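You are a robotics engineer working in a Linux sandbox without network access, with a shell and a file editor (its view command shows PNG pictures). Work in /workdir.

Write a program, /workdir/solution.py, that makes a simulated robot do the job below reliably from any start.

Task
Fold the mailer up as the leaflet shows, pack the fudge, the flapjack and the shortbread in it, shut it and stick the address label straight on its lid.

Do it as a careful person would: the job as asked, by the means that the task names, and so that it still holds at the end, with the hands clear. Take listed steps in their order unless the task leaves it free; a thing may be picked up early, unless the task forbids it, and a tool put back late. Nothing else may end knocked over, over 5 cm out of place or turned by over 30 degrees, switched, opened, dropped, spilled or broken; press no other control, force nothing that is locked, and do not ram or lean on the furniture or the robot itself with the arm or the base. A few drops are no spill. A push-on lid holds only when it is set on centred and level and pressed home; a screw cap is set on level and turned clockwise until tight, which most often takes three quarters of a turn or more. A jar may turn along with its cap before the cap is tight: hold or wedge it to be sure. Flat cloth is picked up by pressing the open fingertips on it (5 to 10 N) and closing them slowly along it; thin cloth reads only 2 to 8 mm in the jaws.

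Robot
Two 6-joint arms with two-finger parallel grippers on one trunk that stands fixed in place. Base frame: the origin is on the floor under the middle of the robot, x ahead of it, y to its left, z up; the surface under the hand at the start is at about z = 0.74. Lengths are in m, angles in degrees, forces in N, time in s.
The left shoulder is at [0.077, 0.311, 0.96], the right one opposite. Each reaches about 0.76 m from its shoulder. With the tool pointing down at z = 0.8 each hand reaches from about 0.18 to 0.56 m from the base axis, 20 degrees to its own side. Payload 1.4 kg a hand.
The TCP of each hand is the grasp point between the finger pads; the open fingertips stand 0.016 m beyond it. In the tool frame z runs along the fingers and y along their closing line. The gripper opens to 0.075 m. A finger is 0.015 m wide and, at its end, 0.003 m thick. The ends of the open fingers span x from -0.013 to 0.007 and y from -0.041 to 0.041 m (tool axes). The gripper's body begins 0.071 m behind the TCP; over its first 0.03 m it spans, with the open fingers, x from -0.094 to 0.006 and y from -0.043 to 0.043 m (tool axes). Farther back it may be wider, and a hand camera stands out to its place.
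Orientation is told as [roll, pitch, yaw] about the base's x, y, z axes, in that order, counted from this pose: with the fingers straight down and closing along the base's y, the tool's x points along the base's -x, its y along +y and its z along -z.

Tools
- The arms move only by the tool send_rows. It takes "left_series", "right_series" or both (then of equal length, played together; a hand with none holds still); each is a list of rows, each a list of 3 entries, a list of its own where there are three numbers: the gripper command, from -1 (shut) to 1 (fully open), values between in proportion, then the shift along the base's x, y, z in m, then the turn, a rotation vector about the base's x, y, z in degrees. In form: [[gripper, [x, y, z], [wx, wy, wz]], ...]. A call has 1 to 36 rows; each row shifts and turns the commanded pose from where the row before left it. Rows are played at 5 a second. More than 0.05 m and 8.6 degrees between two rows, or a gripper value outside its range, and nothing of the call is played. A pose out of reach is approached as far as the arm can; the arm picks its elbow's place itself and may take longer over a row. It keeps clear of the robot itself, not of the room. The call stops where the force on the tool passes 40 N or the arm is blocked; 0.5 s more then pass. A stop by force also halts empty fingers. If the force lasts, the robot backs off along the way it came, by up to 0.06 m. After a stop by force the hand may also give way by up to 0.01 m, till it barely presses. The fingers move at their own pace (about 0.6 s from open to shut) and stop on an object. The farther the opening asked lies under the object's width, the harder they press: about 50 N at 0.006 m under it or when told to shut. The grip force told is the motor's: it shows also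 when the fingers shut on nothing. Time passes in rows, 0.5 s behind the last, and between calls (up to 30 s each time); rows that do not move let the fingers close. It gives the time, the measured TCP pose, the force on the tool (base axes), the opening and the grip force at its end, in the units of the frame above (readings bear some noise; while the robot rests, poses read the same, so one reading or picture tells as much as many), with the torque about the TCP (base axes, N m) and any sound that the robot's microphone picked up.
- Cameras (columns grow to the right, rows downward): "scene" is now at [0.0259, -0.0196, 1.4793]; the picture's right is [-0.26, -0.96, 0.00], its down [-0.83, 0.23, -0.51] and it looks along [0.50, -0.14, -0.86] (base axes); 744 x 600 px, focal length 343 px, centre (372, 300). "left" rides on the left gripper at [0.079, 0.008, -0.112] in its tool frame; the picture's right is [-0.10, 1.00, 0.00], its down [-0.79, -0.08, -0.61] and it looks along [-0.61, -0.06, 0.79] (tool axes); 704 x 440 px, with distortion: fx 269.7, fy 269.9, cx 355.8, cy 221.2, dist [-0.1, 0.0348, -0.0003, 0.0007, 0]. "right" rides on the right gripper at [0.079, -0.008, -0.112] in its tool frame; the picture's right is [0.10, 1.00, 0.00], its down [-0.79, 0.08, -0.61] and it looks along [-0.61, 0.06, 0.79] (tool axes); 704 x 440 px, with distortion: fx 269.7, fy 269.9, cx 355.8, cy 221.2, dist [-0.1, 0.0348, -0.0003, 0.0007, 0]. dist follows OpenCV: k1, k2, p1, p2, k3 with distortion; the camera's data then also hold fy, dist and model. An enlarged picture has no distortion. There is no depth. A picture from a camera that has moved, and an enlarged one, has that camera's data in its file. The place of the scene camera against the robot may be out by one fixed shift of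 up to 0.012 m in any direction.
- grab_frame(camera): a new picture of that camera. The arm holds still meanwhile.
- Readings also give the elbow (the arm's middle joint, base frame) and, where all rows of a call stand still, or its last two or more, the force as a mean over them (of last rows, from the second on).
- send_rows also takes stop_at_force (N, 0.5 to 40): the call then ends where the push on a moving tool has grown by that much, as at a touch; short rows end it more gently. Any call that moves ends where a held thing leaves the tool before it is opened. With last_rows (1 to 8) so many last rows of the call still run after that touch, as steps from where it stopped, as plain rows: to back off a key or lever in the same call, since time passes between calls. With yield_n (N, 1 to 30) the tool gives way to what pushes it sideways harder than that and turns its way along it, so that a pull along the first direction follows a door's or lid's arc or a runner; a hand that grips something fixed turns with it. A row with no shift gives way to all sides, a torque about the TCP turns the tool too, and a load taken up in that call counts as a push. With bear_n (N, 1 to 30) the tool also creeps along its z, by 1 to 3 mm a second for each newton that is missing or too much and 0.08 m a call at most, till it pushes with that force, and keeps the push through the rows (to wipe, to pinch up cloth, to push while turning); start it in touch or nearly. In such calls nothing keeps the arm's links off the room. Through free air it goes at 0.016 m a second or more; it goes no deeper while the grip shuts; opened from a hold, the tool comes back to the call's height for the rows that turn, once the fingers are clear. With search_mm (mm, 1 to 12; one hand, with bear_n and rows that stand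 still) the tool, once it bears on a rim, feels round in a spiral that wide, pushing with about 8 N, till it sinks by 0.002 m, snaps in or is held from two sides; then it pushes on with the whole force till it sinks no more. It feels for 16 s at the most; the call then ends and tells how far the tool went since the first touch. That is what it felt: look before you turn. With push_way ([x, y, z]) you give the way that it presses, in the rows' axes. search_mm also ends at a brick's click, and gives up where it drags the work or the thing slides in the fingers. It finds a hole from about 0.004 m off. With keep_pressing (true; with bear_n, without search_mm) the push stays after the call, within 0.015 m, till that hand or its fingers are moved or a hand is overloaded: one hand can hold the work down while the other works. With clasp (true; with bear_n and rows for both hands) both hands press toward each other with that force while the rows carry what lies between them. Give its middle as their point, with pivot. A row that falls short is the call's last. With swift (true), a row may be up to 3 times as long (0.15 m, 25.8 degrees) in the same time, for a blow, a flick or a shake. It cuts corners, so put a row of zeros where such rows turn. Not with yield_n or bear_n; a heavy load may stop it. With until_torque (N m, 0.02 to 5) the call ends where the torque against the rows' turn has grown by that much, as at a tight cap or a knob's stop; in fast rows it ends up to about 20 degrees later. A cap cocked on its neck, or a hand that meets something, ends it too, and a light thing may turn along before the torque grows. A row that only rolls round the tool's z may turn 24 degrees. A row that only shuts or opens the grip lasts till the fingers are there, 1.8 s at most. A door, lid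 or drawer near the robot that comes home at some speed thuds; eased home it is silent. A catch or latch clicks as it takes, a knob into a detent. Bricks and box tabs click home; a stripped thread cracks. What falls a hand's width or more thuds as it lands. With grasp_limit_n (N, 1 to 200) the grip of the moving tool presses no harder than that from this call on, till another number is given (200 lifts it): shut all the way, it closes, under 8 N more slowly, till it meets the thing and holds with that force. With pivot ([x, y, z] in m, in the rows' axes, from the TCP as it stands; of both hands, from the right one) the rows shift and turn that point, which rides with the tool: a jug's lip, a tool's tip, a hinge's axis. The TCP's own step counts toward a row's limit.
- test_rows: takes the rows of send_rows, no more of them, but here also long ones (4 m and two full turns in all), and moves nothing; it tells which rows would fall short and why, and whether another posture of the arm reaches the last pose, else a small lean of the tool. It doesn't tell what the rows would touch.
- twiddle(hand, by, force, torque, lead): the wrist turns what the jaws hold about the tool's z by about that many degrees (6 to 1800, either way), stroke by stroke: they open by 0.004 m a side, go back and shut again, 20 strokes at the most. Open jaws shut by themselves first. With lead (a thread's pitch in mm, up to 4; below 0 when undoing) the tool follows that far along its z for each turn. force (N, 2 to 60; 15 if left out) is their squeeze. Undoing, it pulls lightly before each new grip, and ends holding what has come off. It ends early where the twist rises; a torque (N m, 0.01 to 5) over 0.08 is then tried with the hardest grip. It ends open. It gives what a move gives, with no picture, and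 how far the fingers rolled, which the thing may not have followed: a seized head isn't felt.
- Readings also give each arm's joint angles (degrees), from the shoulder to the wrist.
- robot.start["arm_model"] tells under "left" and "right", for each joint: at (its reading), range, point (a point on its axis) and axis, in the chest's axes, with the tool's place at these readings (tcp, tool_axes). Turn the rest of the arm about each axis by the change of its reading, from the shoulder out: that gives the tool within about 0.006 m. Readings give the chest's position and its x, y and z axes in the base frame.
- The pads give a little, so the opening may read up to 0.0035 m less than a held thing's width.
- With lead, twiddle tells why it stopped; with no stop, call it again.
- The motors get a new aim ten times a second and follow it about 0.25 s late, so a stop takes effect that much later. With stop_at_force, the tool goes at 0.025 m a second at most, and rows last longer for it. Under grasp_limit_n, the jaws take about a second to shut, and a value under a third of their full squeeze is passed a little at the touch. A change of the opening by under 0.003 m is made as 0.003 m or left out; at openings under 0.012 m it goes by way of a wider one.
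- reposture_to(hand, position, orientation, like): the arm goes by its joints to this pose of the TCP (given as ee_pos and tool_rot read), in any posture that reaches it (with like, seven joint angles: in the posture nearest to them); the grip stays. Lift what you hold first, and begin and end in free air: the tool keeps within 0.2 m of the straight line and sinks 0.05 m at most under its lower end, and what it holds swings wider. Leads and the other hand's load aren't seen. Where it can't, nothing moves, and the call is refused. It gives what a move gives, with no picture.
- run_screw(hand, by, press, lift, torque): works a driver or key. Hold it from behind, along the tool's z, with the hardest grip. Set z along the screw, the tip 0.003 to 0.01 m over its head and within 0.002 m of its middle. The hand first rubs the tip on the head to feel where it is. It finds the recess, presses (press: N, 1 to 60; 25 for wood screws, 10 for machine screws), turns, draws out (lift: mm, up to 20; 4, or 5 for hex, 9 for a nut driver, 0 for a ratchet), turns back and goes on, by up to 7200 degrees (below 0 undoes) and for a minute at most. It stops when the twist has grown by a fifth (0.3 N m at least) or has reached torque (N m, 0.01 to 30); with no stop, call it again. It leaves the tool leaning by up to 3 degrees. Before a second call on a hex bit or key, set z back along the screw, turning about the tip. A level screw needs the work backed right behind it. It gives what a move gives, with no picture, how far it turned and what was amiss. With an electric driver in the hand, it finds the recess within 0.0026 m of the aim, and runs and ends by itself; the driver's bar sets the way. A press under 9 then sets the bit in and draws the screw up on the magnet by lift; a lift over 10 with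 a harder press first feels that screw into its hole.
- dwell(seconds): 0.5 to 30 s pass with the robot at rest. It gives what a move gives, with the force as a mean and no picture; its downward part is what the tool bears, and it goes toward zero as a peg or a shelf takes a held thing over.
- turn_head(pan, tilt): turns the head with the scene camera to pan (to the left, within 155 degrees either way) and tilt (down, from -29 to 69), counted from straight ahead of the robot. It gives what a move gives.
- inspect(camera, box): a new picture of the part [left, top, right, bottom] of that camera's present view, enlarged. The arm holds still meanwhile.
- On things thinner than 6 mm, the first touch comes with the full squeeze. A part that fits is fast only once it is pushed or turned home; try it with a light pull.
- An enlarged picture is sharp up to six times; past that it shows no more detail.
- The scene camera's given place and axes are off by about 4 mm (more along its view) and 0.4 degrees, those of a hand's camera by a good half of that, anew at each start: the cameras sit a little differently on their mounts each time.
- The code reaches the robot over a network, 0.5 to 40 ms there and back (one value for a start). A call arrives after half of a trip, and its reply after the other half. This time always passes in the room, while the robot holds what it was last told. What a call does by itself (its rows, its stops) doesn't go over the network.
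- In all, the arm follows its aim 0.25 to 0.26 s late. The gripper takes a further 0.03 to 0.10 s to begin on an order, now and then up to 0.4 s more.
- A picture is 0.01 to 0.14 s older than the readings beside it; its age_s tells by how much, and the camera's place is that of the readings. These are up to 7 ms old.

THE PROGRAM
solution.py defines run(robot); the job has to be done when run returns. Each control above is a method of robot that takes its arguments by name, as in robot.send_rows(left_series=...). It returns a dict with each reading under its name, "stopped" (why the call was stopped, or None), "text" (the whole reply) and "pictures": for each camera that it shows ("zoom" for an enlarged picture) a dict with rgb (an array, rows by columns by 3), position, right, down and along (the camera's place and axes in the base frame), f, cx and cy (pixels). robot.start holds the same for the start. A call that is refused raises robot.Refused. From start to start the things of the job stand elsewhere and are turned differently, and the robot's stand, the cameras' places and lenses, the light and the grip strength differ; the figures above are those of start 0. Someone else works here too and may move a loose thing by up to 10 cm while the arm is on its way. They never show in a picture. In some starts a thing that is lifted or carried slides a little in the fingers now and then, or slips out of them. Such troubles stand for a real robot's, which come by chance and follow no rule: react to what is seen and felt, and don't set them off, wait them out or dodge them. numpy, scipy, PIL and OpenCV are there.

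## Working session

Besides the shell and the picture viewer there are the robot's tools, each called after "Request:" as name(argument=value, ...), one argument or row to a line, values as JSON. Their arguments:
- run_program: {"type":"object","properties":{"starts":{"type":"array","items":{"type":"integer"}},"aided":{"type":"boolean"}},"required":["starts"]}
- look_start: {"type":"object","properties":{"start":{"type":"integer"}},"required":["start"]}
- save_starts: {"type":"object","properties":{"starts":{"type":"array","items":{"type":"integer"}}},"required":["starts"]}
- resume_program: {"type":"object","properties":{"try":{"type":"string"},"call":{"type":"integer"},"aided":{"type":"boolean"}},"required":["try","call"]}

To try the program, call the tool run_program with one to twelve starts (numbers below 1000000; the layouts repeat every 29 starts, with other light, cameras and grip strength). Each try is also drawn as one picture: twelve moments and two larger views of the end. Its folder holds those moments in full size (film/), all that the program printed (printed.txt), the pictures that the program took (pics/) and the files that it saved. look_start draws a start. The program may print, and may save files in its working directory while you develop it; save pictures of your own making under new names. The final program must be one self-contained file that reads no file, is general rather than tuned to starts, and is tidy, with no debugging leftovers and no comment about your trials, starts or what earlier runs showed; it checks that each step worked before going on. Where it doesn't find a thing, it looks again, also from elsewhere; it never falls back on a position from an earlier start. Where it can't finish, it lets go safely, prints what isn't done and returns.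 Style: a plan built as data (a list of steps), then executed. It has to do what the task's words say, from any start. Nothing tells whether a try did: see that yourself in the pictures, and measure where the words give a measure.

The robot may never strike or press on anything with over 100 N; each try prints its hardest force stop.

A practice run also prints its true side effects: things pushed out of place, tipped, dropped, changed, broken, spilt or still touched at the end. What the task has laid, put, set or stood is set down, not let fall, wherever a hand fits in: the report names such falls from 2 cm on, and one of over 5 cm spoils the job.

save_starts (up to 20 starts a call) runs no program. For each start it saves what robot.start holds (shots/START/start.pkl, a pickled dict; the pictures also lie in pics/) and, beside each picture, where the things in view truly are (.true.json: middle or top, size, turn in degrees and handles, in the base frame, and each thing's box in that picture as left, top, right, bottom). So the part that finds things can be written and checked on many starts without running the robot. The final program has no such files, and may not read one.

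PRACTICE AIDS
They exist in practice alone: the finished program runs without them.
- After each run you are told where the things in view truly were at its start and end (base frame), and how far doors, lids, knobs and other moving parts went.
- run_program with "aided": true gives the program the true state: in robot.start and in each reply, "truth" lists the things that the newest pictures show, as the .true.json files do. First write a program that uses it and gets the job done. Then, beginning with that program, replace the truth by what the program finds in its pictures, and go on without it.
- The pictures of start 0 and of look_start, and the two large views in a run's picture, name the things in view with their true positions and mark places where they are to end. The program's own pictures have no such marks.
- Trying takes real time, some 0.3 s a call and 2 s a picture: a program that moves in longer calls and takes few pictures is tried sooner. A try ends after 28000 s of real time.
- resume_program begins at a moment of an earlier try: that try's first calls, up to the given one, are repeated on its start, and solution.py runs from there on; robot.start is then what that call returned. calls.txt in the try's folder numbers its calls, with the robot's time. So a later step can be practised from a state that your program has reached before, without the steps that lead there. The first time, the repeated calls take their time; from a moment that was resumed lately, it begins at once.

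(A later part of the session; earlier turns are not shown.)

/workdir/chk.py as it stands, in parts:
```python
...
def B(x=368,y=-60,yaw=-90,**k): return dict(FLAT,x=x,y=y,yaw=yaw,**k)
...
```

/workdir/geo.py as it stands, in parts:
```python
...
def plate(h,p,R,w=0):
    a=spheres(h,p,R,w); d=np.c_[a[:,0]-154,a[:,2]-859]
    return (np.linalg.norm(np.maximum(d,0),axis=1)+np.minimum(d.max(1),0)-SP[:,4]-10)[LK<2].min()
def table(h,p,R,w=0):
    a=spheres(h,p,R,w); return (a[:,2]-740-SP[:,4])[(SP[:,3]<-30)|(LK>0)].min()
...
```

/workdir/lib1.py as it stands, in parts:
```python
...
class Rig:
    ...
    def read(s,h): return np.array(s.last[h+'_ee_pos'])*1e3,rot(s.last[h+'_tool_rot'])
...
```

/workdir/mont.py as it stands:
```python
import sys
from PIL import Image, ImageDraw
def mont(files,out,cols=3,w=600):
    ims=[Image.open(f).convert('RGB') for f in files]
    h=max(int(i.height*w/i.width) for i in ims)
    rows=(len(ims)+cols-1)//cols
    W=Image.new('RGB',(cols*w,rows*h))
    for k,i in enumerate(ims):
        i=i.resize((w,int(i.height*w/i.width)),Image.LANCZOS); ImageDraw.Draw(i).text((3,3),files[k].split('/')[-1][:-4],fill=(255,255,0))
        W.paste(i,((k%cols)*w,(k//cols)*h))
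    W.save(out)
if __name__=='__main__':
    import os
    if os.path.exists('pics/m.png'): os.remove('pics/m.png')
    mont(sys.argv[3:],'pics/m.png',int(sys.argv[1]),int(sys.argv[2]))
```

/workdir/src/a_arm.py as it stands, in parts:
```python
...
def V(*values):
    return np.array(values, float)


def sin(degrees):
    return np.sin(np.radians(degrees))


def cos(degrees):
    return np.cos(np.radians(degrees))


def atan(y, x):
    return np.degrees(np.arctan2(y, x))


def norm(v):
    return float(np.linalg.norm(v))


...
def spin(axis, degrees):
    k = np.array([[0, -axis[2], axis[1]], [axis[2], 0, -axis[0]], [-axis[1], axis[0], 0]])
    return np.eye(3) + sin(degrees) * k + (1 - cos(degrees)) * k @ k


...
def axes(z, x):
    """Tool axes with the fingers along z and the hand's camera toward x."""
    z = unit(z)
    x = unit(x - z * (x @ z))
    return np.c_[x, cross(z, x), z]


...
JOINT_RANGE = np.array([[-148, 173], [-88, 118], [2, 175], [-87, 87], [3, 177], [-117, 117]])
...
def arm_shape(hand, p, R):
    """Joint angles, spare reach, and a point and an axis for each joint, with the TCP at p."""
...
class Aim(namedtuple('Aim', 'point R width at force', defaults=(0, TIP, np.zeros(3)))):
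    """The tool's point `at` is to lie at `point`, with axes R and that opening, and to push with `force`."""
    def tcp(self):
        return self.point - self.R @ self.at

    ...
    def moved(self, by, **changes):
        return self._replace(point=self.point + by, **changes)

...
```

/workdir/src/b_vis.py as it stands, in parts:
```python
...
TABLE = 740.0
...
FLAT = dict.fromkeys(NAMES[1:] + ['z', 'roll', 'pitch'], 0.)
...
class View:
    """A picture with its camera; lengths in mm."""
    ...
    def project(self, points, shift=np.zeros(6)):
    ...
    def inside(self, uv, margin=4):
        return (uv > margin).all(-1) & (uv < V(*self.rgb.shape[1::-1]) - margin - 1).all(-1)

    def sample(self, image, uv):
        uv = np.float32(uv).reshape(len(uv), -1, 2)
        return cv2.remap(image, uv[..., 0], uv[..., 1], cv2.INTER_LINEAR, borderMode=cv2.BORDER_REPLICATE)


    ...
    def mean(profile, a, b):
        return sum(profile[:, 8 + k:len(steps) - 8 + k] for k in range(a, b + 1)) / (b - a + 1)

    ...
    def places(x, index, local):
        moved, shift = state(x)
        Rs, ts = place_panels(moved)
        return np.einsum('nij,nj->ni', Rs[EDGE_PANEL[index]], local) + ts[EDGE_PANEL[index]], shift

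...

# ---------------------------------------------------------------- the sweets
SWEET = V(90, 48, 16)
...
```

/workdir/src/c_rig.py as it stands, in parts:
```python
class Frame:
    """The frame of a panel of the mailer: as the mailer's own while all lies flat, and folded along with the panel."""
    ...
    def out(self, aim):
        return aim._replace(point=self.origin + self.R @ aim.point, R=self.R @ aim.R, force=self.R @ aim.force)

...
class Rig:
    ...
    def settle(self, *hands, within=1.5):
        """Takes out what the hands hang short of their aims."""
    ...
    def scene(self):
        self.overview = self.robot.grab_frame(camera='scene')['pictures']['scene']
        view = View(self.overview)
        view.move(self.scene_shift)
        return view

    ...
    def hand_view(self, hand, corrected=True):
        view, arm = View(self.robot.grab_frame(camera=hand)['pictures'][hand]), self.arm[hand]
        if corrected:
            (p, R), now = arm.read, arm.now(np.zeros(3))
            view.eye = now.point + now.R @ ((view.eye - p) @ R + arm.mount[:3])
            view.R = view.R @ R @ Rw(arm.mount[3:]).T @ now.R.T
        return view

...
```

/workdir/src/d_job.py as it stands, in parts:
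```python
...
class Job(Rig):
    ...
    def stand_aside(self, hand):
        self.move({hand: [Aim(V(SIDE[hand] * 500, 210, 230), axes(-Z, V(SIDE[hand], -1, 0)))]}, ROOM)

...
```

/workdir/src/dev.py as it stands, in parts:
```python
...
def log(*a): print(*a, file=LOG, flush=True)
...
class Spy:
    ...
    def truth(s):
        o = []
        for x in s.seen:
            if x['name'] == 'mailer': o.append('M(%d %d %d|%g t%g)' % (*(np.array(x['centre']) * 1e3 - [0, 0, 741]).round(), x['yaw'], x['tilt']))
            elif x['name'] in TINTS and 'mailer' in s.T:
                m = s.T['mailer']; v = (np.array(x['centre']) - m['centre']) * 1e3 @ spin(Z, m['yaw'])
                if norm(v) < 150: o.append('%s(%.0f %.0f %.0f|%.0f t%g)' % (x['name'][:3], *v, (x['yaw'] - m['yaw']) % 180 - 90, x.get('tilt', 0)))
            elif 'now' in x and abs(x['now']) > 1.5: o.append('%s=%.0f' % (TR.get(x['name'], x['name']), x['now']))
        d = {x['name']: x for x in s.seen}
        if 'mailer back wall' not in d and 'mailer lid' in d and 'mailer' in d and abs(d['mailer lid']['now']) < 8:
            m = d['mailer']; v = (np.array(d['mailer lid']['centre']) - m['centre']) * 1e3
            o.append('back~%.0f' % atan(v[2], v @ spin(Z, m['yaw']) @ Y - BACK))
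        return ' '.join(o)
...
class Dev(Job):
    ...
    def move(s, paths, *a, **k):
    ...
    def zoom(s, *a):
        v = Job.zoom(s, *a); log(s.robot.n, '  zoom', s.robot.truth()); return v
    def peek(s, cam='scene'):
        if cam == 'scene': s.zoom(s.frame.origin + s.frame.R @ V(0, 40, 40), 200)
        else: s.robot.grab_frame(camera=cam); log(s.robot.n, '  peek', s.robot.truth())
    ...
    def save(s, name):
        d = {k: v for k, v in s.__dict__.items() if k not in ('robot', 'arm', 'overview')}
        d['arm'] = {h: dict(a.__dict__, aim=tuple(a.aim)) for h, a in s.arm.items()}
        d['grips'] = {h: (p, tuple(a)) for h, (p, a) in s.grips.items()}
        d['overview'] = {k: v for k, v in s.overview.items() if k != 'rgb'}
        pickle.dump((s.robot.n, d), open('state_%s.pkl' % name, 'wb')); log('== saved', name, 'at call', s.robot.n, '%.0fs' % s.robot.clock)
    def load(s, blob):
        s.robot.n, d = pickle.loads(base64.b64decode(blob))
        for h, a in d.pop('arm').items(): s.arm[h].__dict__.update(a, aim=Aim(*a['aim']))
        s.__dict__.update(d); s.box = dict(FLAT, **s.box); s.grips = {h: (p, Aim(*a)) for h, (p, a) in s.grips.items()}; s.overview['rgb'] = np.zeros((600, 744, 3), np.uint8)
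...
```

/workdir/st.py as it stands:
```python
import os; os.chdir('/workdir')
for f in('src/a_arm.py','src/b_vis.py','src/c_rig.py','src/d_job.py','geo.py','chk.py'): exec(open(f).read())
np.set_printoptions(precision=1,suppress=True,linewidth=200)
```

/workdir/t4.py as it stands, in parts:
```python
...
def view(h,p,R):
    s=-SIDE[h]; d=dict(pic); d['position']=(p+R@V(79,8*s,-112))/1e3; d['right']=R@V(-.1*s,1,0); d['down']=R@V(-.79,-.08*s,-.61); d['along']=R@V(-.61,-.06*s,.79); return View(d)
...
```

Request:
resume_program(
  try="048_start11",
  call=259,
  aided=true,
)

```text
start 11: the program ran to its end; ended at 544 s after 76 calls; force stops 0; side effects: none; picture: runs/058_start11/film.png
truly, at the start (base frame, m): mailer middle [0.342, -0.106, 0.741], turned -85.0 degrees; fudge middle [0.335, 0.254, 0.756], turned -86.0 degrees; mailer inside top [0.346, -0.106, 0.743], turned -85.0 degrees; flapjack middle [0.422, 0.264, 0.756], turned -83.0 degrees; shortbread middle [0.508, 0.275, 0.756], turned -80.0 degrees; address label middle [0.362, -0.491, 0.815], turned -59.0 degrees; orange t-shirt middle [0.321, 0.461, 0.751], its own corners (two of the hem, then the upper outer ends) [[0.44, 0.485, 0.753], [0.438, 0.42, 0.749], [0.352, 0.391, 0.749], [0.353, 0.534, 0.751]], the middle of its top edge [0.446, 0.464, 0.748], 27% lying open; mailer front wall middle [0.246, -0.114, 0.741], turned to 0.0 degrees (shut 90.0, open 0.0); mailer right front ear middle [0.257, -0.236, 0.741], turned to -0.0 degrees (shut 90.0, open 0.0); mailer right outer wall middle [0.352, -0.239, 0.741], turned to 0.0 degrees (shut 90.0, open 0.0); mailer right wall top middle [0.355, -0.277, 0.741], turned to 0.0 degrees (shut 90.0, open 0.0); mailer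 back wall middle [0.438, -0.099, 0.741], turned to -0.0 degrees (shut 90.0, open 0.0); mailer right back ear middle [0.446, -0.221, 0.741], turned to 0.0 degrees (shut 90.0, open 0.0); mailer right inner wall middle [0.358, -0.314, 0.741], turned to 0.0 degrees (shut 90.0, open 0.0); mailer left front ear middle [0.237, 0.008, 0.741], turned to -0.0 degrees (shut 90.0, open 0.0); mailer left outer wall middle [0.331, 0.026, 0.741], turned to 0.0 degrees (shut 90.0, open 0.0)
truly, at the end (base frame, m): flapjack middle [0.482, -0.068, 0.751], turned 8.0 degrees; shortbread middle [0.475, -0.014, 0.751], turned 3.0 degrees; address label middle [0.362, -0.491, 0.815], turned -59.0 degrees; orange t-shirt middle [0.321, 0.461, 0.751], its own corners (two of the hem, then the upper outer ends) [[0.44, 0.485, 0.753], [0.438, 0.42, 0.749], [0.352, 0.391, 0.749], [0.353, 0.534, 0.751]], the middle of its top edge [0.446, 0.464, 0.748], 27% lying open; label feeder middle [0.394, -0.471, 0.777], turned -59.0 degrees; home bakes board middle [0.422, 0.264, 0.744], turned -83.0 degrees; mailer right wall top middle [0.476, -0.104, 0.81], turned to 92.2 degrees (shut 90.0, open 0.0); mailer left wall top middle [0.464, 0.086, 0.811], turned to 89.9 degrees (shut 90.0, open 0.0); mailer right outer wall middle [0.477, -0.108, 0.776], turned to 89.6 degrees (shut 90.0, open 0.0); mailer right inner wall middle [0.476, -0.101, 0.776], turned to 87.2 degrees (shut 90.0, open 0.0); mailer right lid wing middle [0.477, -0.097, 0.782], turned to 89.1 degrees (shut 90.0, open 0.0); mailer left outer wall middle [0.464, 0.089, 0.776], turned to 89.6 degrees (shut 90.0, open 0.0); mailer left inner wall middle [0.464, 0.082, 0.777], turned to 89.5 degrees (shut 90.0, open 0.0); mailer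 left lid wing middle [0.466, 0.078, 0.782], turned to 89.1 degrees (shut 90.0, open 0.0); mailer front wall middle [0.409, -0.013, 0.776], turned to 89.3 degrees (shut 90.0, open 0.0); mailer tuck flap middle [0.412, -0.013, 0.775], turned to 88.5 degrees (shut 90.0, open 0.0)
truly, parts that move: mailer front wall turns from 90 (shut) to 0 (open) degrees: 0 at the start, 0 to 91.1 on the way, 89.3 at the end; mailer right front ear turns from 90 (shut) to 0 (open) degrees: -0 at the start, -0 to 89.6 on the way, 89.5 at the end; mailer right outer wall turns from 90 (shut) to 0 (open) degrees: 0 at the start, 0 to 89.6 on the way, 89.6 at the end; mailer right wall top turns from 90 (shut) to 0 (open) degrees: 0 at the start, 0 to 92.7 on the way, 92.2 at the end; mailer back wall turns from 90 (shut) to 0 (open) degrees: -0 at the start, -0 to 91.1 on the way, 91.1 at the end; mailer right back ear turns from 90 (shut) to 0 (open) degrees: 0 at the start, 0 to 0 on the way, 0 at the end; mailer right inner wall turns from 90 (shut) to 0 (open) degrees: 0 at the start, 0 to 87.2 on the way, 87.2 at the end; mailer left front ear turns from 90 (shut) to 0 (open) degrees: -0 at the start, -0 to 89.6 on the way, 89.5 at the end
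```

```bash
cd /workdir && ./lg2 200 200 | sed -n '/saved wings/,$p' | grep -v -E 'settle|zoom M'
```

```text
== saved wings at call 287 466s
288 467s leave_wing:1044 r [-1. 5.2 -0.3][-2.5 -3.1 -0.9] F[0 1 2] w13.0/0 M(463 -6 1|-88 t0) wingL=90 wingR=86 flap=48 lid=31
289 468s leave_wing:1045 r [-2.5 3.4 -4.9][-3.1 -4.5 -0.3] F[0 2 -8] w13.0/0 M(463 -6 1|-88 t0) wingL=90 wingR=86 flap=48 lid=31
290 471s leave_wing:1046 r [0.4 1.9 0.9][-0.1 -0.7 -0.2] F[-1 -7 -2] w13.0/0 M(462 -6 1|-88 t0) wingL=90 flap=48 lid=31 wingR=86 
 fit (454.6 -12.3|-88.4) lid=33 flap=47 wingR=89 wingL=89 q0.78 
292 474s tuck_flap:1070 r [-1.2 -1.2 4.1][0.2 -0.1 0.7] F[-1 2 2] w31.2/0 M(462 -7 1|-88 t0) wingL=90 flap=48 lid=31 wingR=86 
295 478s tuck_flap:1072 r [-0.1 -1.1 1.7][-0.1 -0.2 -0.1] F[-2 3 6] w31.2/1 M(462 -7 0|-88 t0) flap=53 wingL=90 lid=31 wingR=86 
296 479s leave_wing:1044 l [-4.3 0.3 6.5][-1. 0.5 0.2] F[1 1 1] w13.0/0 M(464 -10 0|-87 t0) flap=54 wingL=86 lid=31 wingR=86 
297 480s leave_wing:1045 l [-3. -0.6 1.5][-2.4 2.3 -0.3] F[1 2 -3] w13.0/0 M(464 -10 0|-87 t0) flap=54 wingL=86 lid=31 wingR=86 
298 482s leave_wing:1046 l [0.5 -1.1 0.9][0.4 -0.4 0.4] F[3 4 0] w13.0/0 M(464 -10 0|-87 t0) flap=54 lid=31 wingR=86 wingL=86 
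299 483s tuck_flap:1075 r [1.7 0.4 -0.5][-0.4 -0.5 -0.2] F[-2 2 5] w31.2/0 M(464 -10 0|-87 t0) flap=63 lid=34 wingR=87 wingL=87 
301 484s tuck_flap:1075 r [1.5 -1.3 -3.3][-1.2 -0.8 -0.2] F[-2 3 5] w31.2/0 M(464 -10 0|-87 t0) flap=65 lid=42 wingR=88 wingL=88 
303 486s tuck_flap:1075 r [1.7 0.2 -1.9][-0.8 -0.2 -0.2] F[-1 3 4] w31.2/0 M(464 -10 0|-87 t0) flap=65 lid=48 wingR=88 wingL=88 
305 489s tuck_flap:1078 r [0.9 1.4 -0.3][0. -0.4 -0.2] F[-2 6 2] w31.2/0 M(464 -10 0|-87 t0) wingL=87 wingR=86 flap=54 lid=32
 fit (456.0 -15.0|-87.4) lid=34 flap=49 wingR=89 wingL=89 q0.75 
== saved stable at call 306 489s
307 491s tuck_flap:1084 r [2.3 2.3 1.8][0.3 -0.1 -0.5] F[-8 15 5] w65.8/0 M(464 -10 0|-87 t0) flap=54 lid=32 wingR=86 wingL=87 
309 493s tuck_flap:1086 r [-0.1 -0. -1.7][-0.4 -0.5 -0. ] F[4 -6 -2] w65.8/0 M(464 -10 0|-87 t0) flap=54 lid=32 wingR=86 wingL=87 
310 494s tuck_flap:1088 r [1.2 -1.1 -3.8][-0.6 -0.6 -0.1] F[-1 3 2] w65.8/0 M(464 -10 0|-87 t0) flap=78 lid=35 wingR=87 wingL=87 
312 496s tuck_flap:1088 r [1.8 -4.2 4.7][-0.6 -0.6 -0. ] F[-5 8 6] w66.0/1 M(464 -9 0|-87 t0) flap=83 lid=36 wingR=87 wingL=87 
314 498s tuck_flap:1088 r [2. -4.4 2.9][-0.9 -0.8 0.1] F[-2 2 5] w66.0/0 M(464 -9 0|-87 t0) flap=95 lid=38 wingR=88 wingL=88 
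316 499s tuck_flap:1088 r [2.9 -5.9 1.9][-1.8 -0.9 -0.1] F[0 -1 4] w66.0/1 M(464 -9 0|-87 t0) flap=103 lid=41 wingR=88 wingL=88 
318 500s tuck_flap:1088 r [1.5 -5.1 -3.2][-1.5 -0.6 0.1] F[3 -6 2] w66.0/1 M(464 -9 0|-87 t0) flap=108 lid=55 wingR=88 wingL=88 
320 502s tuck_flap:1088 r [2.3 -3.7 -3.8][-1.5 -0.4 0.1] F[1 -2 2] w66.0/1 M(465 -9 0|-87 t0) flap=108 lid=61 wingR=88 wingL=88 
322 503s tuck_flap:1088 r [2.4 1.1 -3.2][-0.8 -0.5 -0.2] F[-2 2 4] w66.0/1 M(470 -9 0|-86 t0) flap=107 lid=66 wingR=89 wingL=89 
324 504s tuck_flap:1091 r [0.1 6.6 1.7][1.6 -0.4 -0.3] F[0 -2 3] w69.2/1 M(470 -9 0|-86 t0) flap=105 lid=65 wingR=89 wingL=89 
326 506s tuck_flap:1091 r [0.2 9.1 5.3][2.4 -0.3 -0.6] F[2 -2 4] w73.3/0 M(470 -9 0|-86 t0) flap=105 lid=65 wingR=89 wingL=89 
328 507s tuck_flap:1091 r [1.7 5.6 -7.6][1.4 -0.5 -0.2] F[0 0 3] w73.3/1 M(470 -9 0|-86 t0) lid=85 flap=94 wingR=89 wingL=89 
330 508s tuck_flap:1093 r [0.8 6.7 -2.3][1.7 -0.6 -0.2] F[2 -2 9] w73.3/0 M(470 -9 0|-86 t0) lid=91 flap=88 wingR=89 wingL=89 
331 wait 10 M(470 -9 0|-86 t0) lid=91 flap=88 wingR=89 wingL=89 
332 520s tuck_flap:1095 r [1.1 0.3 -4. ][-0.2 -0.5 0. ] F[-5 10 -2] w73.3/0 M(470 -9 0|-86 t0) lid=91 flap=88 wingR=89 wingL=89
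 fit (461.1 -15.0|-87.0) lid=96 flap=88 wingR=89 wingL=89 q0.76 flap~8.0
335 wait 20 M(470 -9 0|-86 t0) wingR=89 wingL=89
== saved shut at call 335 544s
309_zoom 311_zoom 319_zoom 331_zoom 343_zoom 353_zoom 355_zoom 357_zoom 359_zoom 364_zoom 366_zoom 368_zoom 370_zoom 372_zoom 374_zoom 376_zoom 378_zoom 380_zoom 382_zoom 388_zoom 
```

```bash
cd /workdir; d=$(ls -d runs/058*) && python3 mont.py 4 330 $d/pics/372_zoom.png $d/pics/376_zoom.png $d/pics/380_zoom.png $d/pics/388_zoom.png; cat shots/11/pics/000_scene.true.json | python3 -c "
import json,sys
for x in json.load(sys.stdin):
    if 'label' in x['name']: print(x)"
```

```text
Traceback (most recent call last):
  File "<string>", line 4, in <module>
    if 'label' in x['name']: print(x)
                  ~^^^^^^^^
TypeError: string indices must be integers, not 'str'
```

View /workdir/pics/m.png

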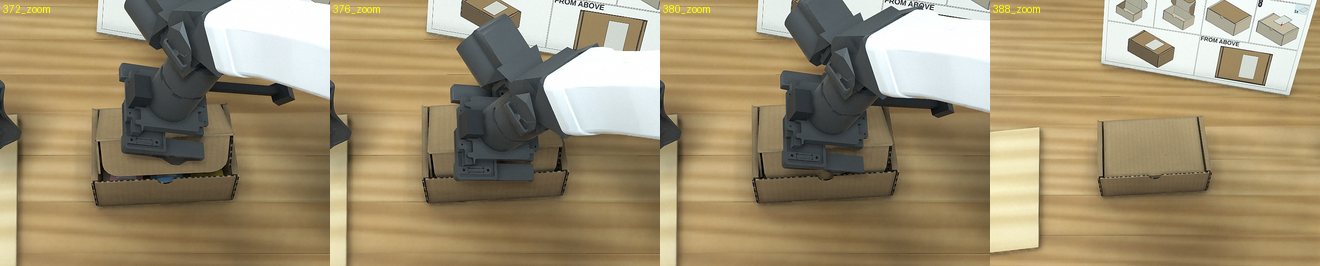

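```bash
cd /workdir && python3 - <<'EOF'
import json
d=json.load(open('shots/11/pics/000_scene.true.json')); print(list(d))
for n in range(20):
    L={}
    for cam in('scene','right'):
        try: d=json.load(open(f'shots/{n}/pics/000_{cam}.true.json'))
        except Exception as e: continue
        for x in d[list(d)[-1]] if isinstance(d,dict) and not 'things' in d else d['things']:
            if 'label' in x['name']: L[x['name']]=x
    if n==11: print(L)
    print(n,[(k[:7],[round(v*1e3) for v in x['centre']],x['yaw']) for k,x in L.items()])
EOF
python3 mont.py 2 640 shots/11/pics/000_right.png shots/0/pics/000_right.png; ls pics | head -40
```

```text
['time_s', 'things']
0 [('address', [478, -478, 815], -63.0), ('label f', [511, -460, 777], -63.0)]
1 [('address', [451, -290, 815], -111.0)]
2 [('address', [461, -510, 815], -57.0)]
3 [('address', [383, -383, 815], -89.0)]
4 [('address', [478, -372, 815], -72.0), ('label f', [514, -360, 777], -72.0)]
5 [('address', [402, -502, 815], -90.0)]
6 [('address', [362, -362, 815], -74.0)]
7 [('address', [389, -547, 815], -72.0)]
8 [('address', [349, -407, 815], -64.0)]
9 [('address', [441, -409, 815], -96.0)]
10 [('address', [333, -325, 815], -107.0)]
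{'address label': {'name': 'address label', 'centre': [0.362, -0.491, 0.815], 'size': [0.06, 0.09, 0.0], 'yaw': -59.0, 'tilt': 0, 'foot_top_z': [0.814, 0.816], 'box': [58, 85, 151, 171]}}
11 [('address', [362, -491, 815], -59.0)]
12 [('address', [423, -392, 815], -103.0)]
13 [('address', [411, -391, 815], -116.0), ('label f', [446, -408, 777], -116.0)]
14 [('address', [400, -490, 815], -102.0)]
15 [('address', [329, -490, 815], -80.0)]
16 [('address', [327, -280, 815], -55.0), ('label f', [358, -258, 777], -55.0)]
17 [('address', [390, -333, 815], -91.0), ('label f', [428, -334, 777], -91.0)]
18 [('address', [333, -431, 815], -97.0)]
19 [('address', [432, -418, 815], -95.0), ('label f', [470, -422, 777], -95.0)]
all.png
leaf.png
m.png
r.png
```

View /workdir/pics/m.png

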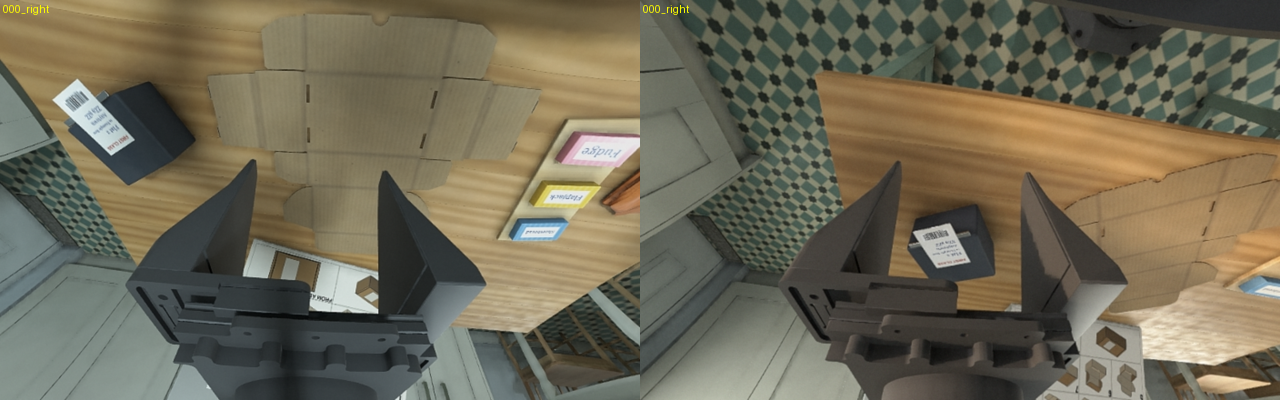

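```bash
cd /workdir && python3 - <<'EOF'
from PIL import Image
a=Image.open('pics/leaf.png'); b=Image.open('start0/pics/000_scene.png'); print(a.size,b.size)
a=a.resize((760,int(760*a.size[1]/a.size[0])))
o=Image.new('RGB',(760+744,max(a.size[1],600))); o.paste(a,(0,0)); o.paste(b,(760,0)); o.save('pics/m.png')
EOF
```

```text
(1488, 600) (744, 600)
```

View /workdir/pics/m.png

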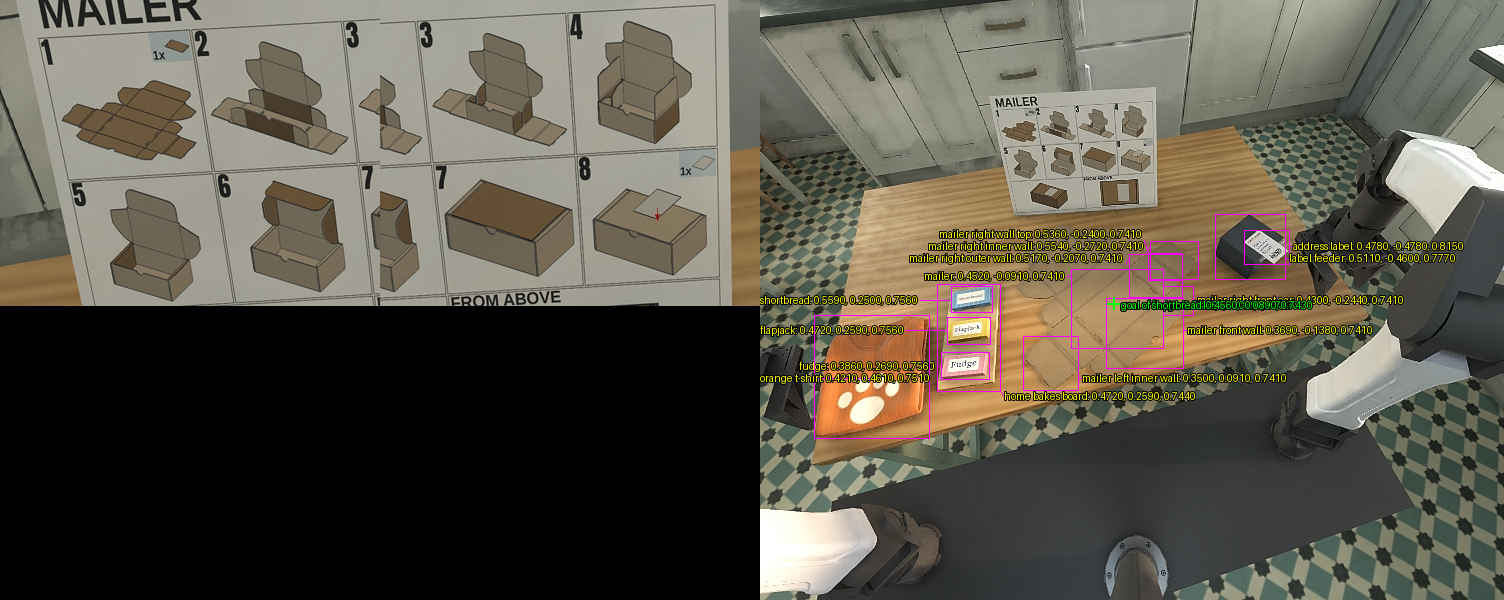

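```bash
cd /workdir && python3 - <<'EOF'
from PIL import Image
import glob,json,numpy as np
a=Image.open(glob.glob('runs/058*/pics/388_zoom.png')[0]); w,h=a.size; print(a.size)
o=Image.new('RGB',(1300,420)); o.paste(a.crop((int(w*.64),int(h*.1),int(w*.92),int(h*.38))).resize((520,420),Image.LANCZOS),(0,0))
import cv2
for k,n in enumerate((1,2,3,5,6,7,8,9,10,12,13,14)):
    im=np.array(Image.open(f'shots/{n}/pics/000_scene.png').convert('RGB')).astype(int)
    m=((im.max(2)-im.min(2)<28)&(im.mean(2)>np.percentile(im.mean(2),80))).astype(np.uint8); m[300:]=0; m[:40]=0; m[:,:120]=0; m[:,620:]=0
    warm=(im[...,0]-im[...,2]>35).astype(np.float32)
    sc=cv2.blur(m.astype(np.float32),(110,70))*(cv2.blur(warm,(60,40))>.12); y,x=np.unravel_index(sc.argmax(),sc.shape)
    o.paste(Image.fromarray(im.astype(np.uint8)).crop((x-97,y-60,x+98,y+80)),(520+k%4*195,k//4*140))
o.save('pics/m.png')
EOF
```

```text
(744, 600)
```

View /workdir/pics/m.png

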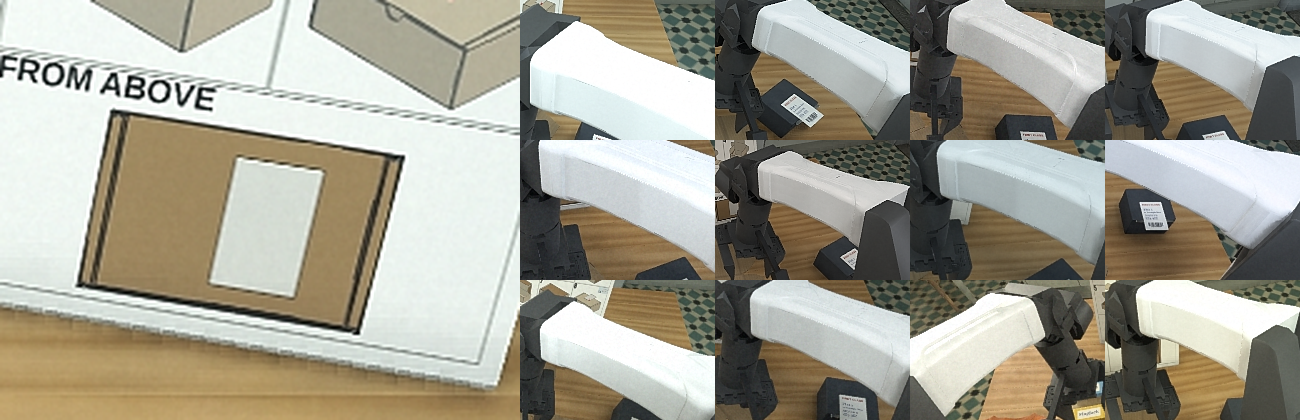

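```bash
cd /workdir && cat > t11.py <<'EOF'
exec(open('st.py').read())
LAB=[(478,-478,-63),(451,-290,-111),(461,-510,-57),(383,-383,-89),(478,-372,-72),(402,-502,-90),(362,-362,-74),(389,-547,-72),(349,-407,-64),(441,-409,-96),(333,-325,-107),(362,-491,-59),(423,-392,-103),(411,-391,-116),(400,-490,-102),(329,-490,-80),(327,-280,-55),(390,-333,-91),(333,-431,-97),(432,-418,-95)]
def margin(h,a):
    p,R=a.tcp(),a.R; j,m,_,_=arm_shape(h,p,R); jm=np.minimum(j-JOINT_RANGE[:,0],JOINT_RANGE[:,1]-j)
    return min([(m/2,'R'),(jm.min(),'J%d'%(jm.argmin()+1)),(plate(h,p,R,a.width)/1.5,'P'),(table(h,p,R,a.width),'T')])
def pinch(psi,th,cam,z=75):
    zz=V(-sin(psi)*cos(th),cos(psi)*cos(th),-sin(th)); return Aim(V(0,-28,z),axes(zz,cam*V(cos(psi),sin(psi),0)),20)
if __name__=='__main__':
  for th in(15,25,35,45):
    for psi in(-45,-20,0,20,45):
      for cam in(1,-1):
        ms=[]
        for x,y,w in LAB:
            F=Frame(B(x,y,w)); a=pinch(psi,th,cam); ms.append(min(margin('right',F.out(b)) for b in(a,a.moved(-35*a.R[:,2]))))
        at=[margin('right',Frame(B(x,y,-90)).out(pinch(psi,th,cam,80).moved(20*X))) for x,y in((465,-10),(465,-80),(420,-40))]
        print(th,psi,cam,'ok',sum(m[0]>3 for m in ms),' '.join('%d%s'%(k,m[1]) for k,m in enumerate(ms) if m[0]<=3)[:70],'| box',' '.join('%.0f%s'%m for m in at))
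EOF
python3 t11.py
```

```text
15 -45 1 ok 6 0J4 2J4 3P 4J4 5J4 6J4 7J4 8J3 10P 11J4 14J4 15J4 16J4 18P | box -22J4 13J5 -9J4
15 -45 -1 ok 0 0J4 1J6 2P 3J4 4J4 5J4 6J3 7P 8J4 9J4 10J6 11P 12J6 13J6 14J4 15J4 16J | box -20J6 -35J6 -13J6
15 -20 1 ok 2 0J4 2J6 3J4 4J4 5J4 6J3 7P 8J4 9J4 10P 11J6 12J4 14J4 15J4 16J3 17J4 1 | box 16J5 20J5 14J5
15 -20 -1 ok 2 1J6 3J4 4J4 5J4 6J4 7P 8P 9J4 10J6 11P 12J4 13J4 14J4 15P 16J4 17J3 18 | box -19J6 -6J6 -28J6
15 0 1 ok 0 0J6 1J4 2J6 3J4 4J4 5P 6J4 7J6 8J6 9J4 10J4 11J6 12J4 13J4 14J4 15J6 1 | box 27P 15J4 2P
15 0 -1 ok 3 1J4 3J4 5P 6P 7P 8P 9J4 10J3 11P 12J4 13J4 14P 15P 16P 17J4 18P 19J4 | box 11J6 -4J4 -3P
15 20 1 ok 0 0J6 1J4 2J4 3J4 4J6 5J6 6J6 7J6 8P 9J4 10J3 11P 12J4 13J4 14P 15P 16J6 | box 8J4 -5J4 -6P
15 20 -1 ok 4 0J4 1J4 2J4 3P 6P 7J4 8P 10J3 11J4 12P 13J4 14P 15P 16P 17P 18P | box -2J4 -11J4 -16J4
15 45 1 ok 1 0J4 1J4 2J4 3J6 4J6 5J6 6J6 7J4 8J4 9J6 10J6 11J4 12J6 13J4 14J6 15P 1 | box -2J4 -10J4 -16J4
15 45 -1 ok 5 0J4 1J4 2R 3P 4J4 5J4 6P 7J4 8J4 10P 11J4 13P 15J4 16J4 18P | box 4J4 3J4 -8J4
25 -45 1 ok 13 6J3 8J3 10P 11J4 15J4 16J4 18P | box -5J4 22J5 10J4
25 -45 -1 ok 4 1J6 3J4 5J4 6J3 8J4 9J6 10J6 11P 12J6 13J6 14J3 15P 16J3 17J6 18J4 19J | box -36J6 -49J6 -30J6
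25 -20 1 ok 6 0J6 2J6 3J4 5J4 6J3 7J6 8J6 10P 11J6 14J4 15P 16J3 17J3 18J3 | box 25J5 28J5 24J5
25 -20 -1 ok 5 1J6 3J4 6J4 8P 9J4 10J6 11P 12J4 13J6 14J4 15P 16J4 17J4 18J3 19J4 | box -29J6 -17J6 -36J6
25 0 1 ok 2 0J6 2J6 3J4 5J6 6J6 7J6 8J6 9J4 10J4 11J6 12J4 13J3 14J4 15J6 16J6 17J | box 38J5 37J3 26P
25 0 -1 ok 8 1J3 3J3 6P 8P 10J3 11P 12J4 13J4 15P 16P 17J4 18P | box 3J6 10J6 0J6
25 20 1 ok 0 0J6 1J4 2J6 3J6 4J6 5J6 6J6 7J6 8J6 9J6 10J3 11J6 12J4 13J4 14J6 15J6  | box 31J4 20J4 18P
25 20 -1 ok 10 1J4 2J4 6P 8P 10J3 11J4 13J3 15P 16P 18P | box 20J6 14J4 11J4
25 45 1 ok 0 0J4 1J3 2J4 3J6 4J6 5J6 6J6 7J4 8J6 9J6 10J6 11J4 12J6 13J6 14J6 15P 1 | box 21J4 15J4 10J4
25 45 -1 ok 12 0J4 2R 7J4 8J4 10P 11J4 15P 18P | box 27J4 27J4 18J4
35 -45 1 ok 15 6J3 8J3 11J3 15J3 16J3 | box 7R 32J5 20J4
35 -45 -1 ok 6 1J6 3J6 6J3 8J3 9J6 10J6 12J6 13J6 14J6 15P 16J4 17J6 18J3 19J6 | box -46J6 -56J6 -41J6
35 -20 1 ok 10 0J6 2J6 3J3 6J3 7J6 8J6 11J6 15J6 16J4 18J3 | box 35J5 37J5 34J5
35 -20 -1 ok 10 1J6 3J3 6J3 10J6 12J3 13J6 15P 16J3 17J3 18J3 | box -33J6 -22J6 -38J6
35 0 1 ok 5 0J6 2J6 3J3 4J6 5J6 6J6 7J6 8J6 10J3 11J6 12J3 15J6 16J6 17J3 18J3 | box 46J5 42J3 44J5
35 0 -1 ok 15 10J4 13J3 15P 17J3 18P | box -3J6 5J6 -5J6
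35 20 1 ok 1 0J6 2J6 3J6 4J6 5J6 6J6 7J6 8J6 9J6 10J4 11J6 12J3 13J3 14J6 15J6 16J6 | box 43J3 30J3 30J3
35 20 -1 ok 18 2J4 10J3 | box 18J6 25J6 18J6
35 45 1 ok 1 0J6 2J4 3J6 4J6 5J6 6J6 7J6 8J6 9J6 10J6 11J4 12J6 13J6 14J6 15J6 16J6 | box 23J6 17J6 21J3
35 45 -1 ok 16 0J4 2R 7J4 11J4 | box 39J3 35J3 26J3
45 -45 1 ok 18 8J3 16J3 | box 11R 35J4 26J4
45 -45 -1 ok 8 1J6 3J6 6J3 9J6 10J6 12J6 13J6 14J6 16J3 17J6 18J6 19J6 | box -53J6 -62J6 -49J6
45 -20 1 ok 11 0J6 2J6 6J3 7J6 8J6 11J6 15J6 16J3 18J3 | box 45J5 47J5 44J5
45 -20 -1 ok 14 1J6 10J6 13J6 16J3 17J3 18J3 | box -34J6 -24J6 -37J6
45 0 1 ok 8 0J6 2J6 4J6 5J6 6J6 7J6 8J6 10J3 11J6 15J6 16J6 18J3 | box 53J5 49J3 51J3
45 0 -1 ok 19 10J3 | box -6J6 3J6 -7J6
45 20 1 ok 3 0J6 2J6 3J6 4J6 5J6 6J6 7J6 8J6 9J6 10J3 11J6 14J6 15J6 16J6 17J6 18J6 | box 47J6 38J3 37J3
45 20 -1 ok 19 10J3 | box 17J6 25J6 17J6
45 45 1 ok 1 0J6 2J6 3J6 4J6 5J6 6J6 7J6 8J6 9J6 10J6 11J6 12J6 13J6 14J6 15J6 16J6 | box 23J6 15J6 24J6
45 45 -1 ok 16 0J4 2J4 7J4 11J4 | box 41J6 42J3 34J3
```

```bash
cd /workdir && python3 - <<'EOF'
s=open('src/b_vis.py').read()
a=s.index("# ---------------------------------------------------------------- the sweets")
new='''# ---------------------------------------------------------------- the sweets and the label
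SWEET = V(90, 48, 16)
BOARD = 8.0
LABEL = V(90, 60, 0)
FEEDER = V(118, 120, 75)
# For each carton, the mix of log red, green and blue that sets it off from wood, card and white, and by how much.
TINTS = {'fudge': (V(1, -2, 1), .23), 'flapjack': (V(-.7, 1.7, -1), .19), 'shortbread': (V(-1, .7, .3), .37)}
Found = namedtuple('Found', 'middle way misfit')


class Plan:
    """Part of a picture as seen from straight above, at one height."""

    def __init__(self, view, centre, radius, height, step=1.5):
        steps = np.arange(-radius, radius, step)
        self.view, self.step = view, step
        self.places = np.stack(np.meshgrid(centre[0] + steps, centre[1] + steps, [height], indexing='ij'), -1)[:, :, 0]
        uv = view.project(self.places)
        self.seen = view.inside(uv, 1) & ((self.places - view.eye) @ view.R[2] > 20)
        self.logs = np.log(cv2.GaussianBlur(view.sample(np.float32(view.rgb), uv), (0, 0), 1) + 6)
        self.wood = self.seen & (self.logs @ V(1, 0, -1) > .3)

    def over_wood(self, mix):
        """By how much each cell exceeds the table's wood in that mix of log red, green and blue."""
        return (self.logs - (np.median(self.logs[self.wood], 0) if self.wood.any() else 0)) @ mix

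    def blocks(self, mask, size):
        """The patches of the mask that are outlined like a block of that size with its top at this height; the best first."""
        mask = cv2.morphologyEx(cv2.morphologyEx(np.uint8(mask & self.seen), cv2.MORPH_OPEN, np.ones((2, 2))), cv2.MORPH_CLOSE, np.ones((5, 5)))
        directions = np.array([(cos(a), sin(a)) for a in range(0, 360, 10)])
        A, yaws = np.c_[directions, np.ones(len(directions))], np.arange(0, 180, .5)
        reaches = np.array([abs(directions @ spin(Z, yaw)[:2, :2]) @ size[:2] / 2 for yaw in yaws]).T
        top, eye, found = self.places[0, 0, 2], self.view.eye, []
        for outline in cv2.findContours(mask, cv2.RETR_EXTERNAL, cv2.CHAIN_APPROX_NONE)[0]:
            if .55 < cv2.contourArea(cv2.convexHull(outline)) * self.step ** 2 / size[0] / size[1] < 2.5:
                points = self.places[outline[:, 0, 1], outline[:, 0, 0], :2]
                foot = (eye[:2] - points.mean(0)) * size[2] / (eye[2] - top + size[2])
                rest = ((points @ directions.T).max(0) - np.maximum(directions @ foot, 0))[:, None] - reaches
                x = np.linalg.lstsq(A, rest, rcond=None)[0]
                misfit = np.hypot(np.std(rest - A @ x, 0), (x[2] + 1) / 2)
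                k = misfit.argmin()
                found.append(Found(V(x[0, k], x[1, k], top - size[2] / 2), V(cos(yaws[k]), sin(yaws[k]), 0), misfit[k]))
        return sorted((each for each in found if each.misfit < 3.5), key=lambda each: each.misfit)


def find_sweet(view, name, centre, radius, floor):
    plan, (mix, contrast) = Plan(view, centre, radius, floor + SWEET[2]), TINTS[name]
    return next(iter(plan.blocks((plan.over_wood(mix) > contrast) & (plan.logs.max(-1) > np.log(50)), SWEET)), None)


def find_label(view, centre, radius, height):
    """The white label, with its way pointing from the robot."""
    plan = Plan(view, centre, radius, height)
    for found in plan.blocks((plan.over_wood(V(-.5, 0, 1.5)) > .55) & (plan.over_wood(V(1, 0, 0)) > -.3), LABEL):
        return found._replace(way=found.way * np.sign(found.way[0]))

'''
open('src/b_vis.py','w').write(s[:a]+new)
EOF
cat > t12.py <<'EOF'
exec(open('st.py').read())
import pickle,json,time
for n in range(20):
    S=pickle.load(open(f'shots/{n}/start.pkl','rb')); o=[]
    for cam in('scene','right'):
        T={x['name']:x for x in json.load(open(f'shots/{n}/pics/000_{cam}.true.json'))['things']}
        v=View(S['pictures'][cam]); f=find_label(v,V(410,-410),260,815); t=T.get('address label')
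        o.append('%s %s %s'%(cam,'T' if t else '-',f and '%s %.1f m%.1f'%((f.middle-np.array(t['centre'])*1e3)[:2] if t else f.middle,atan(f.way[1],f.way[0])-90-(t['yaw'] if t else 0),f.misfit)))
    T={x['name']:x for x in json.load(open(f'shots/{n}/pics/000_scene.true.json'))['things']}; v=View(S['pictures']['scene'])
    for k in TINTS:
        f=find_sweet(v,k,V(440,270),330,748); o.append(k[:3]+('T' if k in T else '-')+('' if not f else ' %.0f m%.1f'%(norm(f.middle-np.array(T[k]['centre'])*1e3) if k in T else -1,f.misfit)))
    print(n,' | '.join(o))
EOF
python3 t12.py
```

```text
0 scene T None | right T [-7.   1.4] -0.5 m3.4 | fudT 6 m0.7 | flaT 7 m1.3 | shoT 5 m1.5
1 scene T None | right T [-25.3  14.8] -1.5 m1.8 | fudT 9 m0.9 | flaT 10 m1.2 | shoT 12 m1.7
2 scene T [  7.6 -13.7] 0.0 m1.2 | right T None | fudT 5 m0.9 | flaT 4 m1.1 | shoT 3 m1.2
3 scene T [-5.2  1.9] -1.5 m1.0 | right T None | fudT 9 m1.0 | flaT 8 m1.4 | shoT 7 m1.6
4 scene T [-0.9  0.4] -0.5 m2.5 | right T [3.9 2.2] -4.5 m2.5 | fudT 3 m2.4 | flaT | shoT
5 scene T [ 6.4 -6.1] -2.0 m1.3 | right T None | fudT 6 m0.8 | flaT 5 m1.2 | shoT 8 m1.3
6 scene T [12.7 -3.1] 0.0 m1.2 | right T None | fudT 6 m0.9 | flaT 7 m1.1 | shoT 7 m1.5
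7 scene T None | right T None | fudT 8 m1.2 | flaT | shoT
8 scene T None | right T None | fudT 3 m1.1 | flaT 3 m1.3 | shoT 3 m1.5
9 scene T [6.5 4.5] 0.5 m1.2 | right T [3.3 2. ] 3.0 m3.4 | fudT 21 m0.9 | flaT 22 m3.4 | shoT
10 scene T [ 4.2 -9.5] -0.5 m1.2 | right T [  9.8 -18.2] -6.5 m2.8 | fudT 6 m0.9 | flaT 6 m1.3 | shoT 7 m1.8
11 scene T [-1.6 -2.1] 0.0 m1.0 | right T [-18.3  41.3] -4.0 m2.6 | fudT 12 m0.6 | flaT 12 m1.0 | shoT 12 m1.1
12 scene T [  3.4 -14.8] -1.0 m1.5 | right T [-13.2  -3.1] -1.0 m3.4 | fudT 3 m1.0 | flaT 4 m1.2 | shoT 4 m1.5
13 scene T [13.9 -6.8] 0.5 m1.3 | right T None | fudT 12 m1.1 | flaT 13 m2.3 | shoT
14 scene T None | right T [22.5 40.1] 6.0 m2.5 | fudT | flaT | shoT 12 m1.0
15 scene T [8.7 1.8] -2.0 m0.8 | right T None | fudT 15 m0.8 | flaT 15 m3.3 | shoT
16 scene T None | right T None | fudT 5 m0.7 | flaT | shoT
17 scene T [-2.1  5.1] -0.5 m0.8 | right T None | fudT | flaT | shoT
18 scene T None | right T [31.8 10.4] 3.0 m3.0 | fudT 21 m0.8 | flaT 21 m1.3 | shoT 23 m1.7
19 scene T [6. 0.] -1.0 m0.7 | right T [-8.7 -0.5] 0.0 m3.3 | fudT 9 m0.9 | flaT 9 m0.8 | shoT 10 m1.2
```

```bash
cd /workdir && cat >> src/d_job.py <<'EOF'

    # ------------------------------------------------------------ the label
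    def label_grip(self, y, z, pitch, slant, camera, width=0):
        """An aim for the tip of the lower finger, in the frame of a label that lies level."""
        R = spin(X, -pitch) @ axes(V(-sin(slant), cos(slant), 0), camera * X)
        return Aim(V(0, y, z), R, width, V(-2, -np.sign(R[2, 1]) * width / 2, 16))

    def take_label(self):
        hand, top = 'right', FEEDER[2]
        self.stand_aside(hand)
        found = find_label(self.scene(), V(410, -410), 260, TABLE + top)
        found = find_label(self.zoom(found.middle, 130), found.middle, 110, TABLE + top)
        log('label', found, self.robot.T.get('address label'))
        style = 45, 15, -1

        def place(found):
            return Frame(dict(FLAT, x=found.middle[0], y=found.middle[1], yaw=atan(*found.way[1::-1]) - 90))

        self.move({hand: [self.label_grip(-70, top + 90, *style, 36), self.label_grip(-70, top + 20, *style, 36)]}, place(found), rest=1)
        seen = find_label(self.hand_view(hand), found.middle, 110, TABLE + top)
        log('label', seen)
        feeder = place(seen or found)
        self.move({hand: [self.label_grip(-68, top - 17, *style, 36)]}, feeder)
        self.settle(hand)
        self.robot.grab_frame(camera=hand)
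        self.move({hand: [self.label_grip(-32, top - 17, *style, 36)]}, feeder, step=12, rest=1)
        self.settle(hand)
        self.robot.grab_frame(camera=hand)
        self.move({hand: [self.label_grip(-30, top, *style, 36)]}, feeder, step=6, rest=1)
        self.robot.grab_frame(camera=hand)
        self.move({hand: [self.label_grip(-30, top, *style, width) for width in (30, 24, 18, 12, 0)]}, feeder, rest=2, grasp_limit_n=200)
        self.robot.grab_frame(camera=hand)
        self.move({hand: [self.label_grip(-22, top + 22, *style)]}, feeder, step=6, rest=1)
        self.robot.grab_frame(camera=hand)
        self.move({hand: [self.label_grip(-12, top + 48, *style), self.label_grip(-12, top + 70, *style)]}, feeder, step=6, rest=1)
        self.robot.grab_frame(camera=hand)
        self.move({hand: [self.label_grip(-12, top + 110, *style)]}, feeder)
        self.move({hand: [self.label_grip(-30, 170, *style).moved(20 * X)]}, rest=1)
        self.robot.grab_frame(camera=hand)
        self.peek()
EOF
python3 - <<'EOF'
s=open('/workdir/src/dev.py').read()
s=s.replace("            elif 'now' in x and abs(x['now']) > 1.5:","            elif x['name'] == 'address label': o.append('LAB(%d %d %d|%g t%g)' % (*(np.array(x['centre']) * 1e3).round(), x['yaw'], x['tilt']) + str(x.get('foot_top_z')))\n            elif 'now' in x and abs(x['now']) > 1.5:")
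open('/workdir/src/dev.py','w').write(s)
EOF
cat > e.py <<'EOF'
GRIP=12
def main(g):
    g.box['lid']=91.
    g.take_label()
    g.save('label')
EOF
cat dry.py; ./mk 058 shut
```

```text
Dry.locate=lambda s,name:(V(335+87*list(TINTS).index(name),260,756),V(0,1,0))
Dry.hand_view=lambda s,*a:None
find_sweet=lambda v,name,c,*a:(c,V(0,1,0),0)
resume 058_start11 335
```

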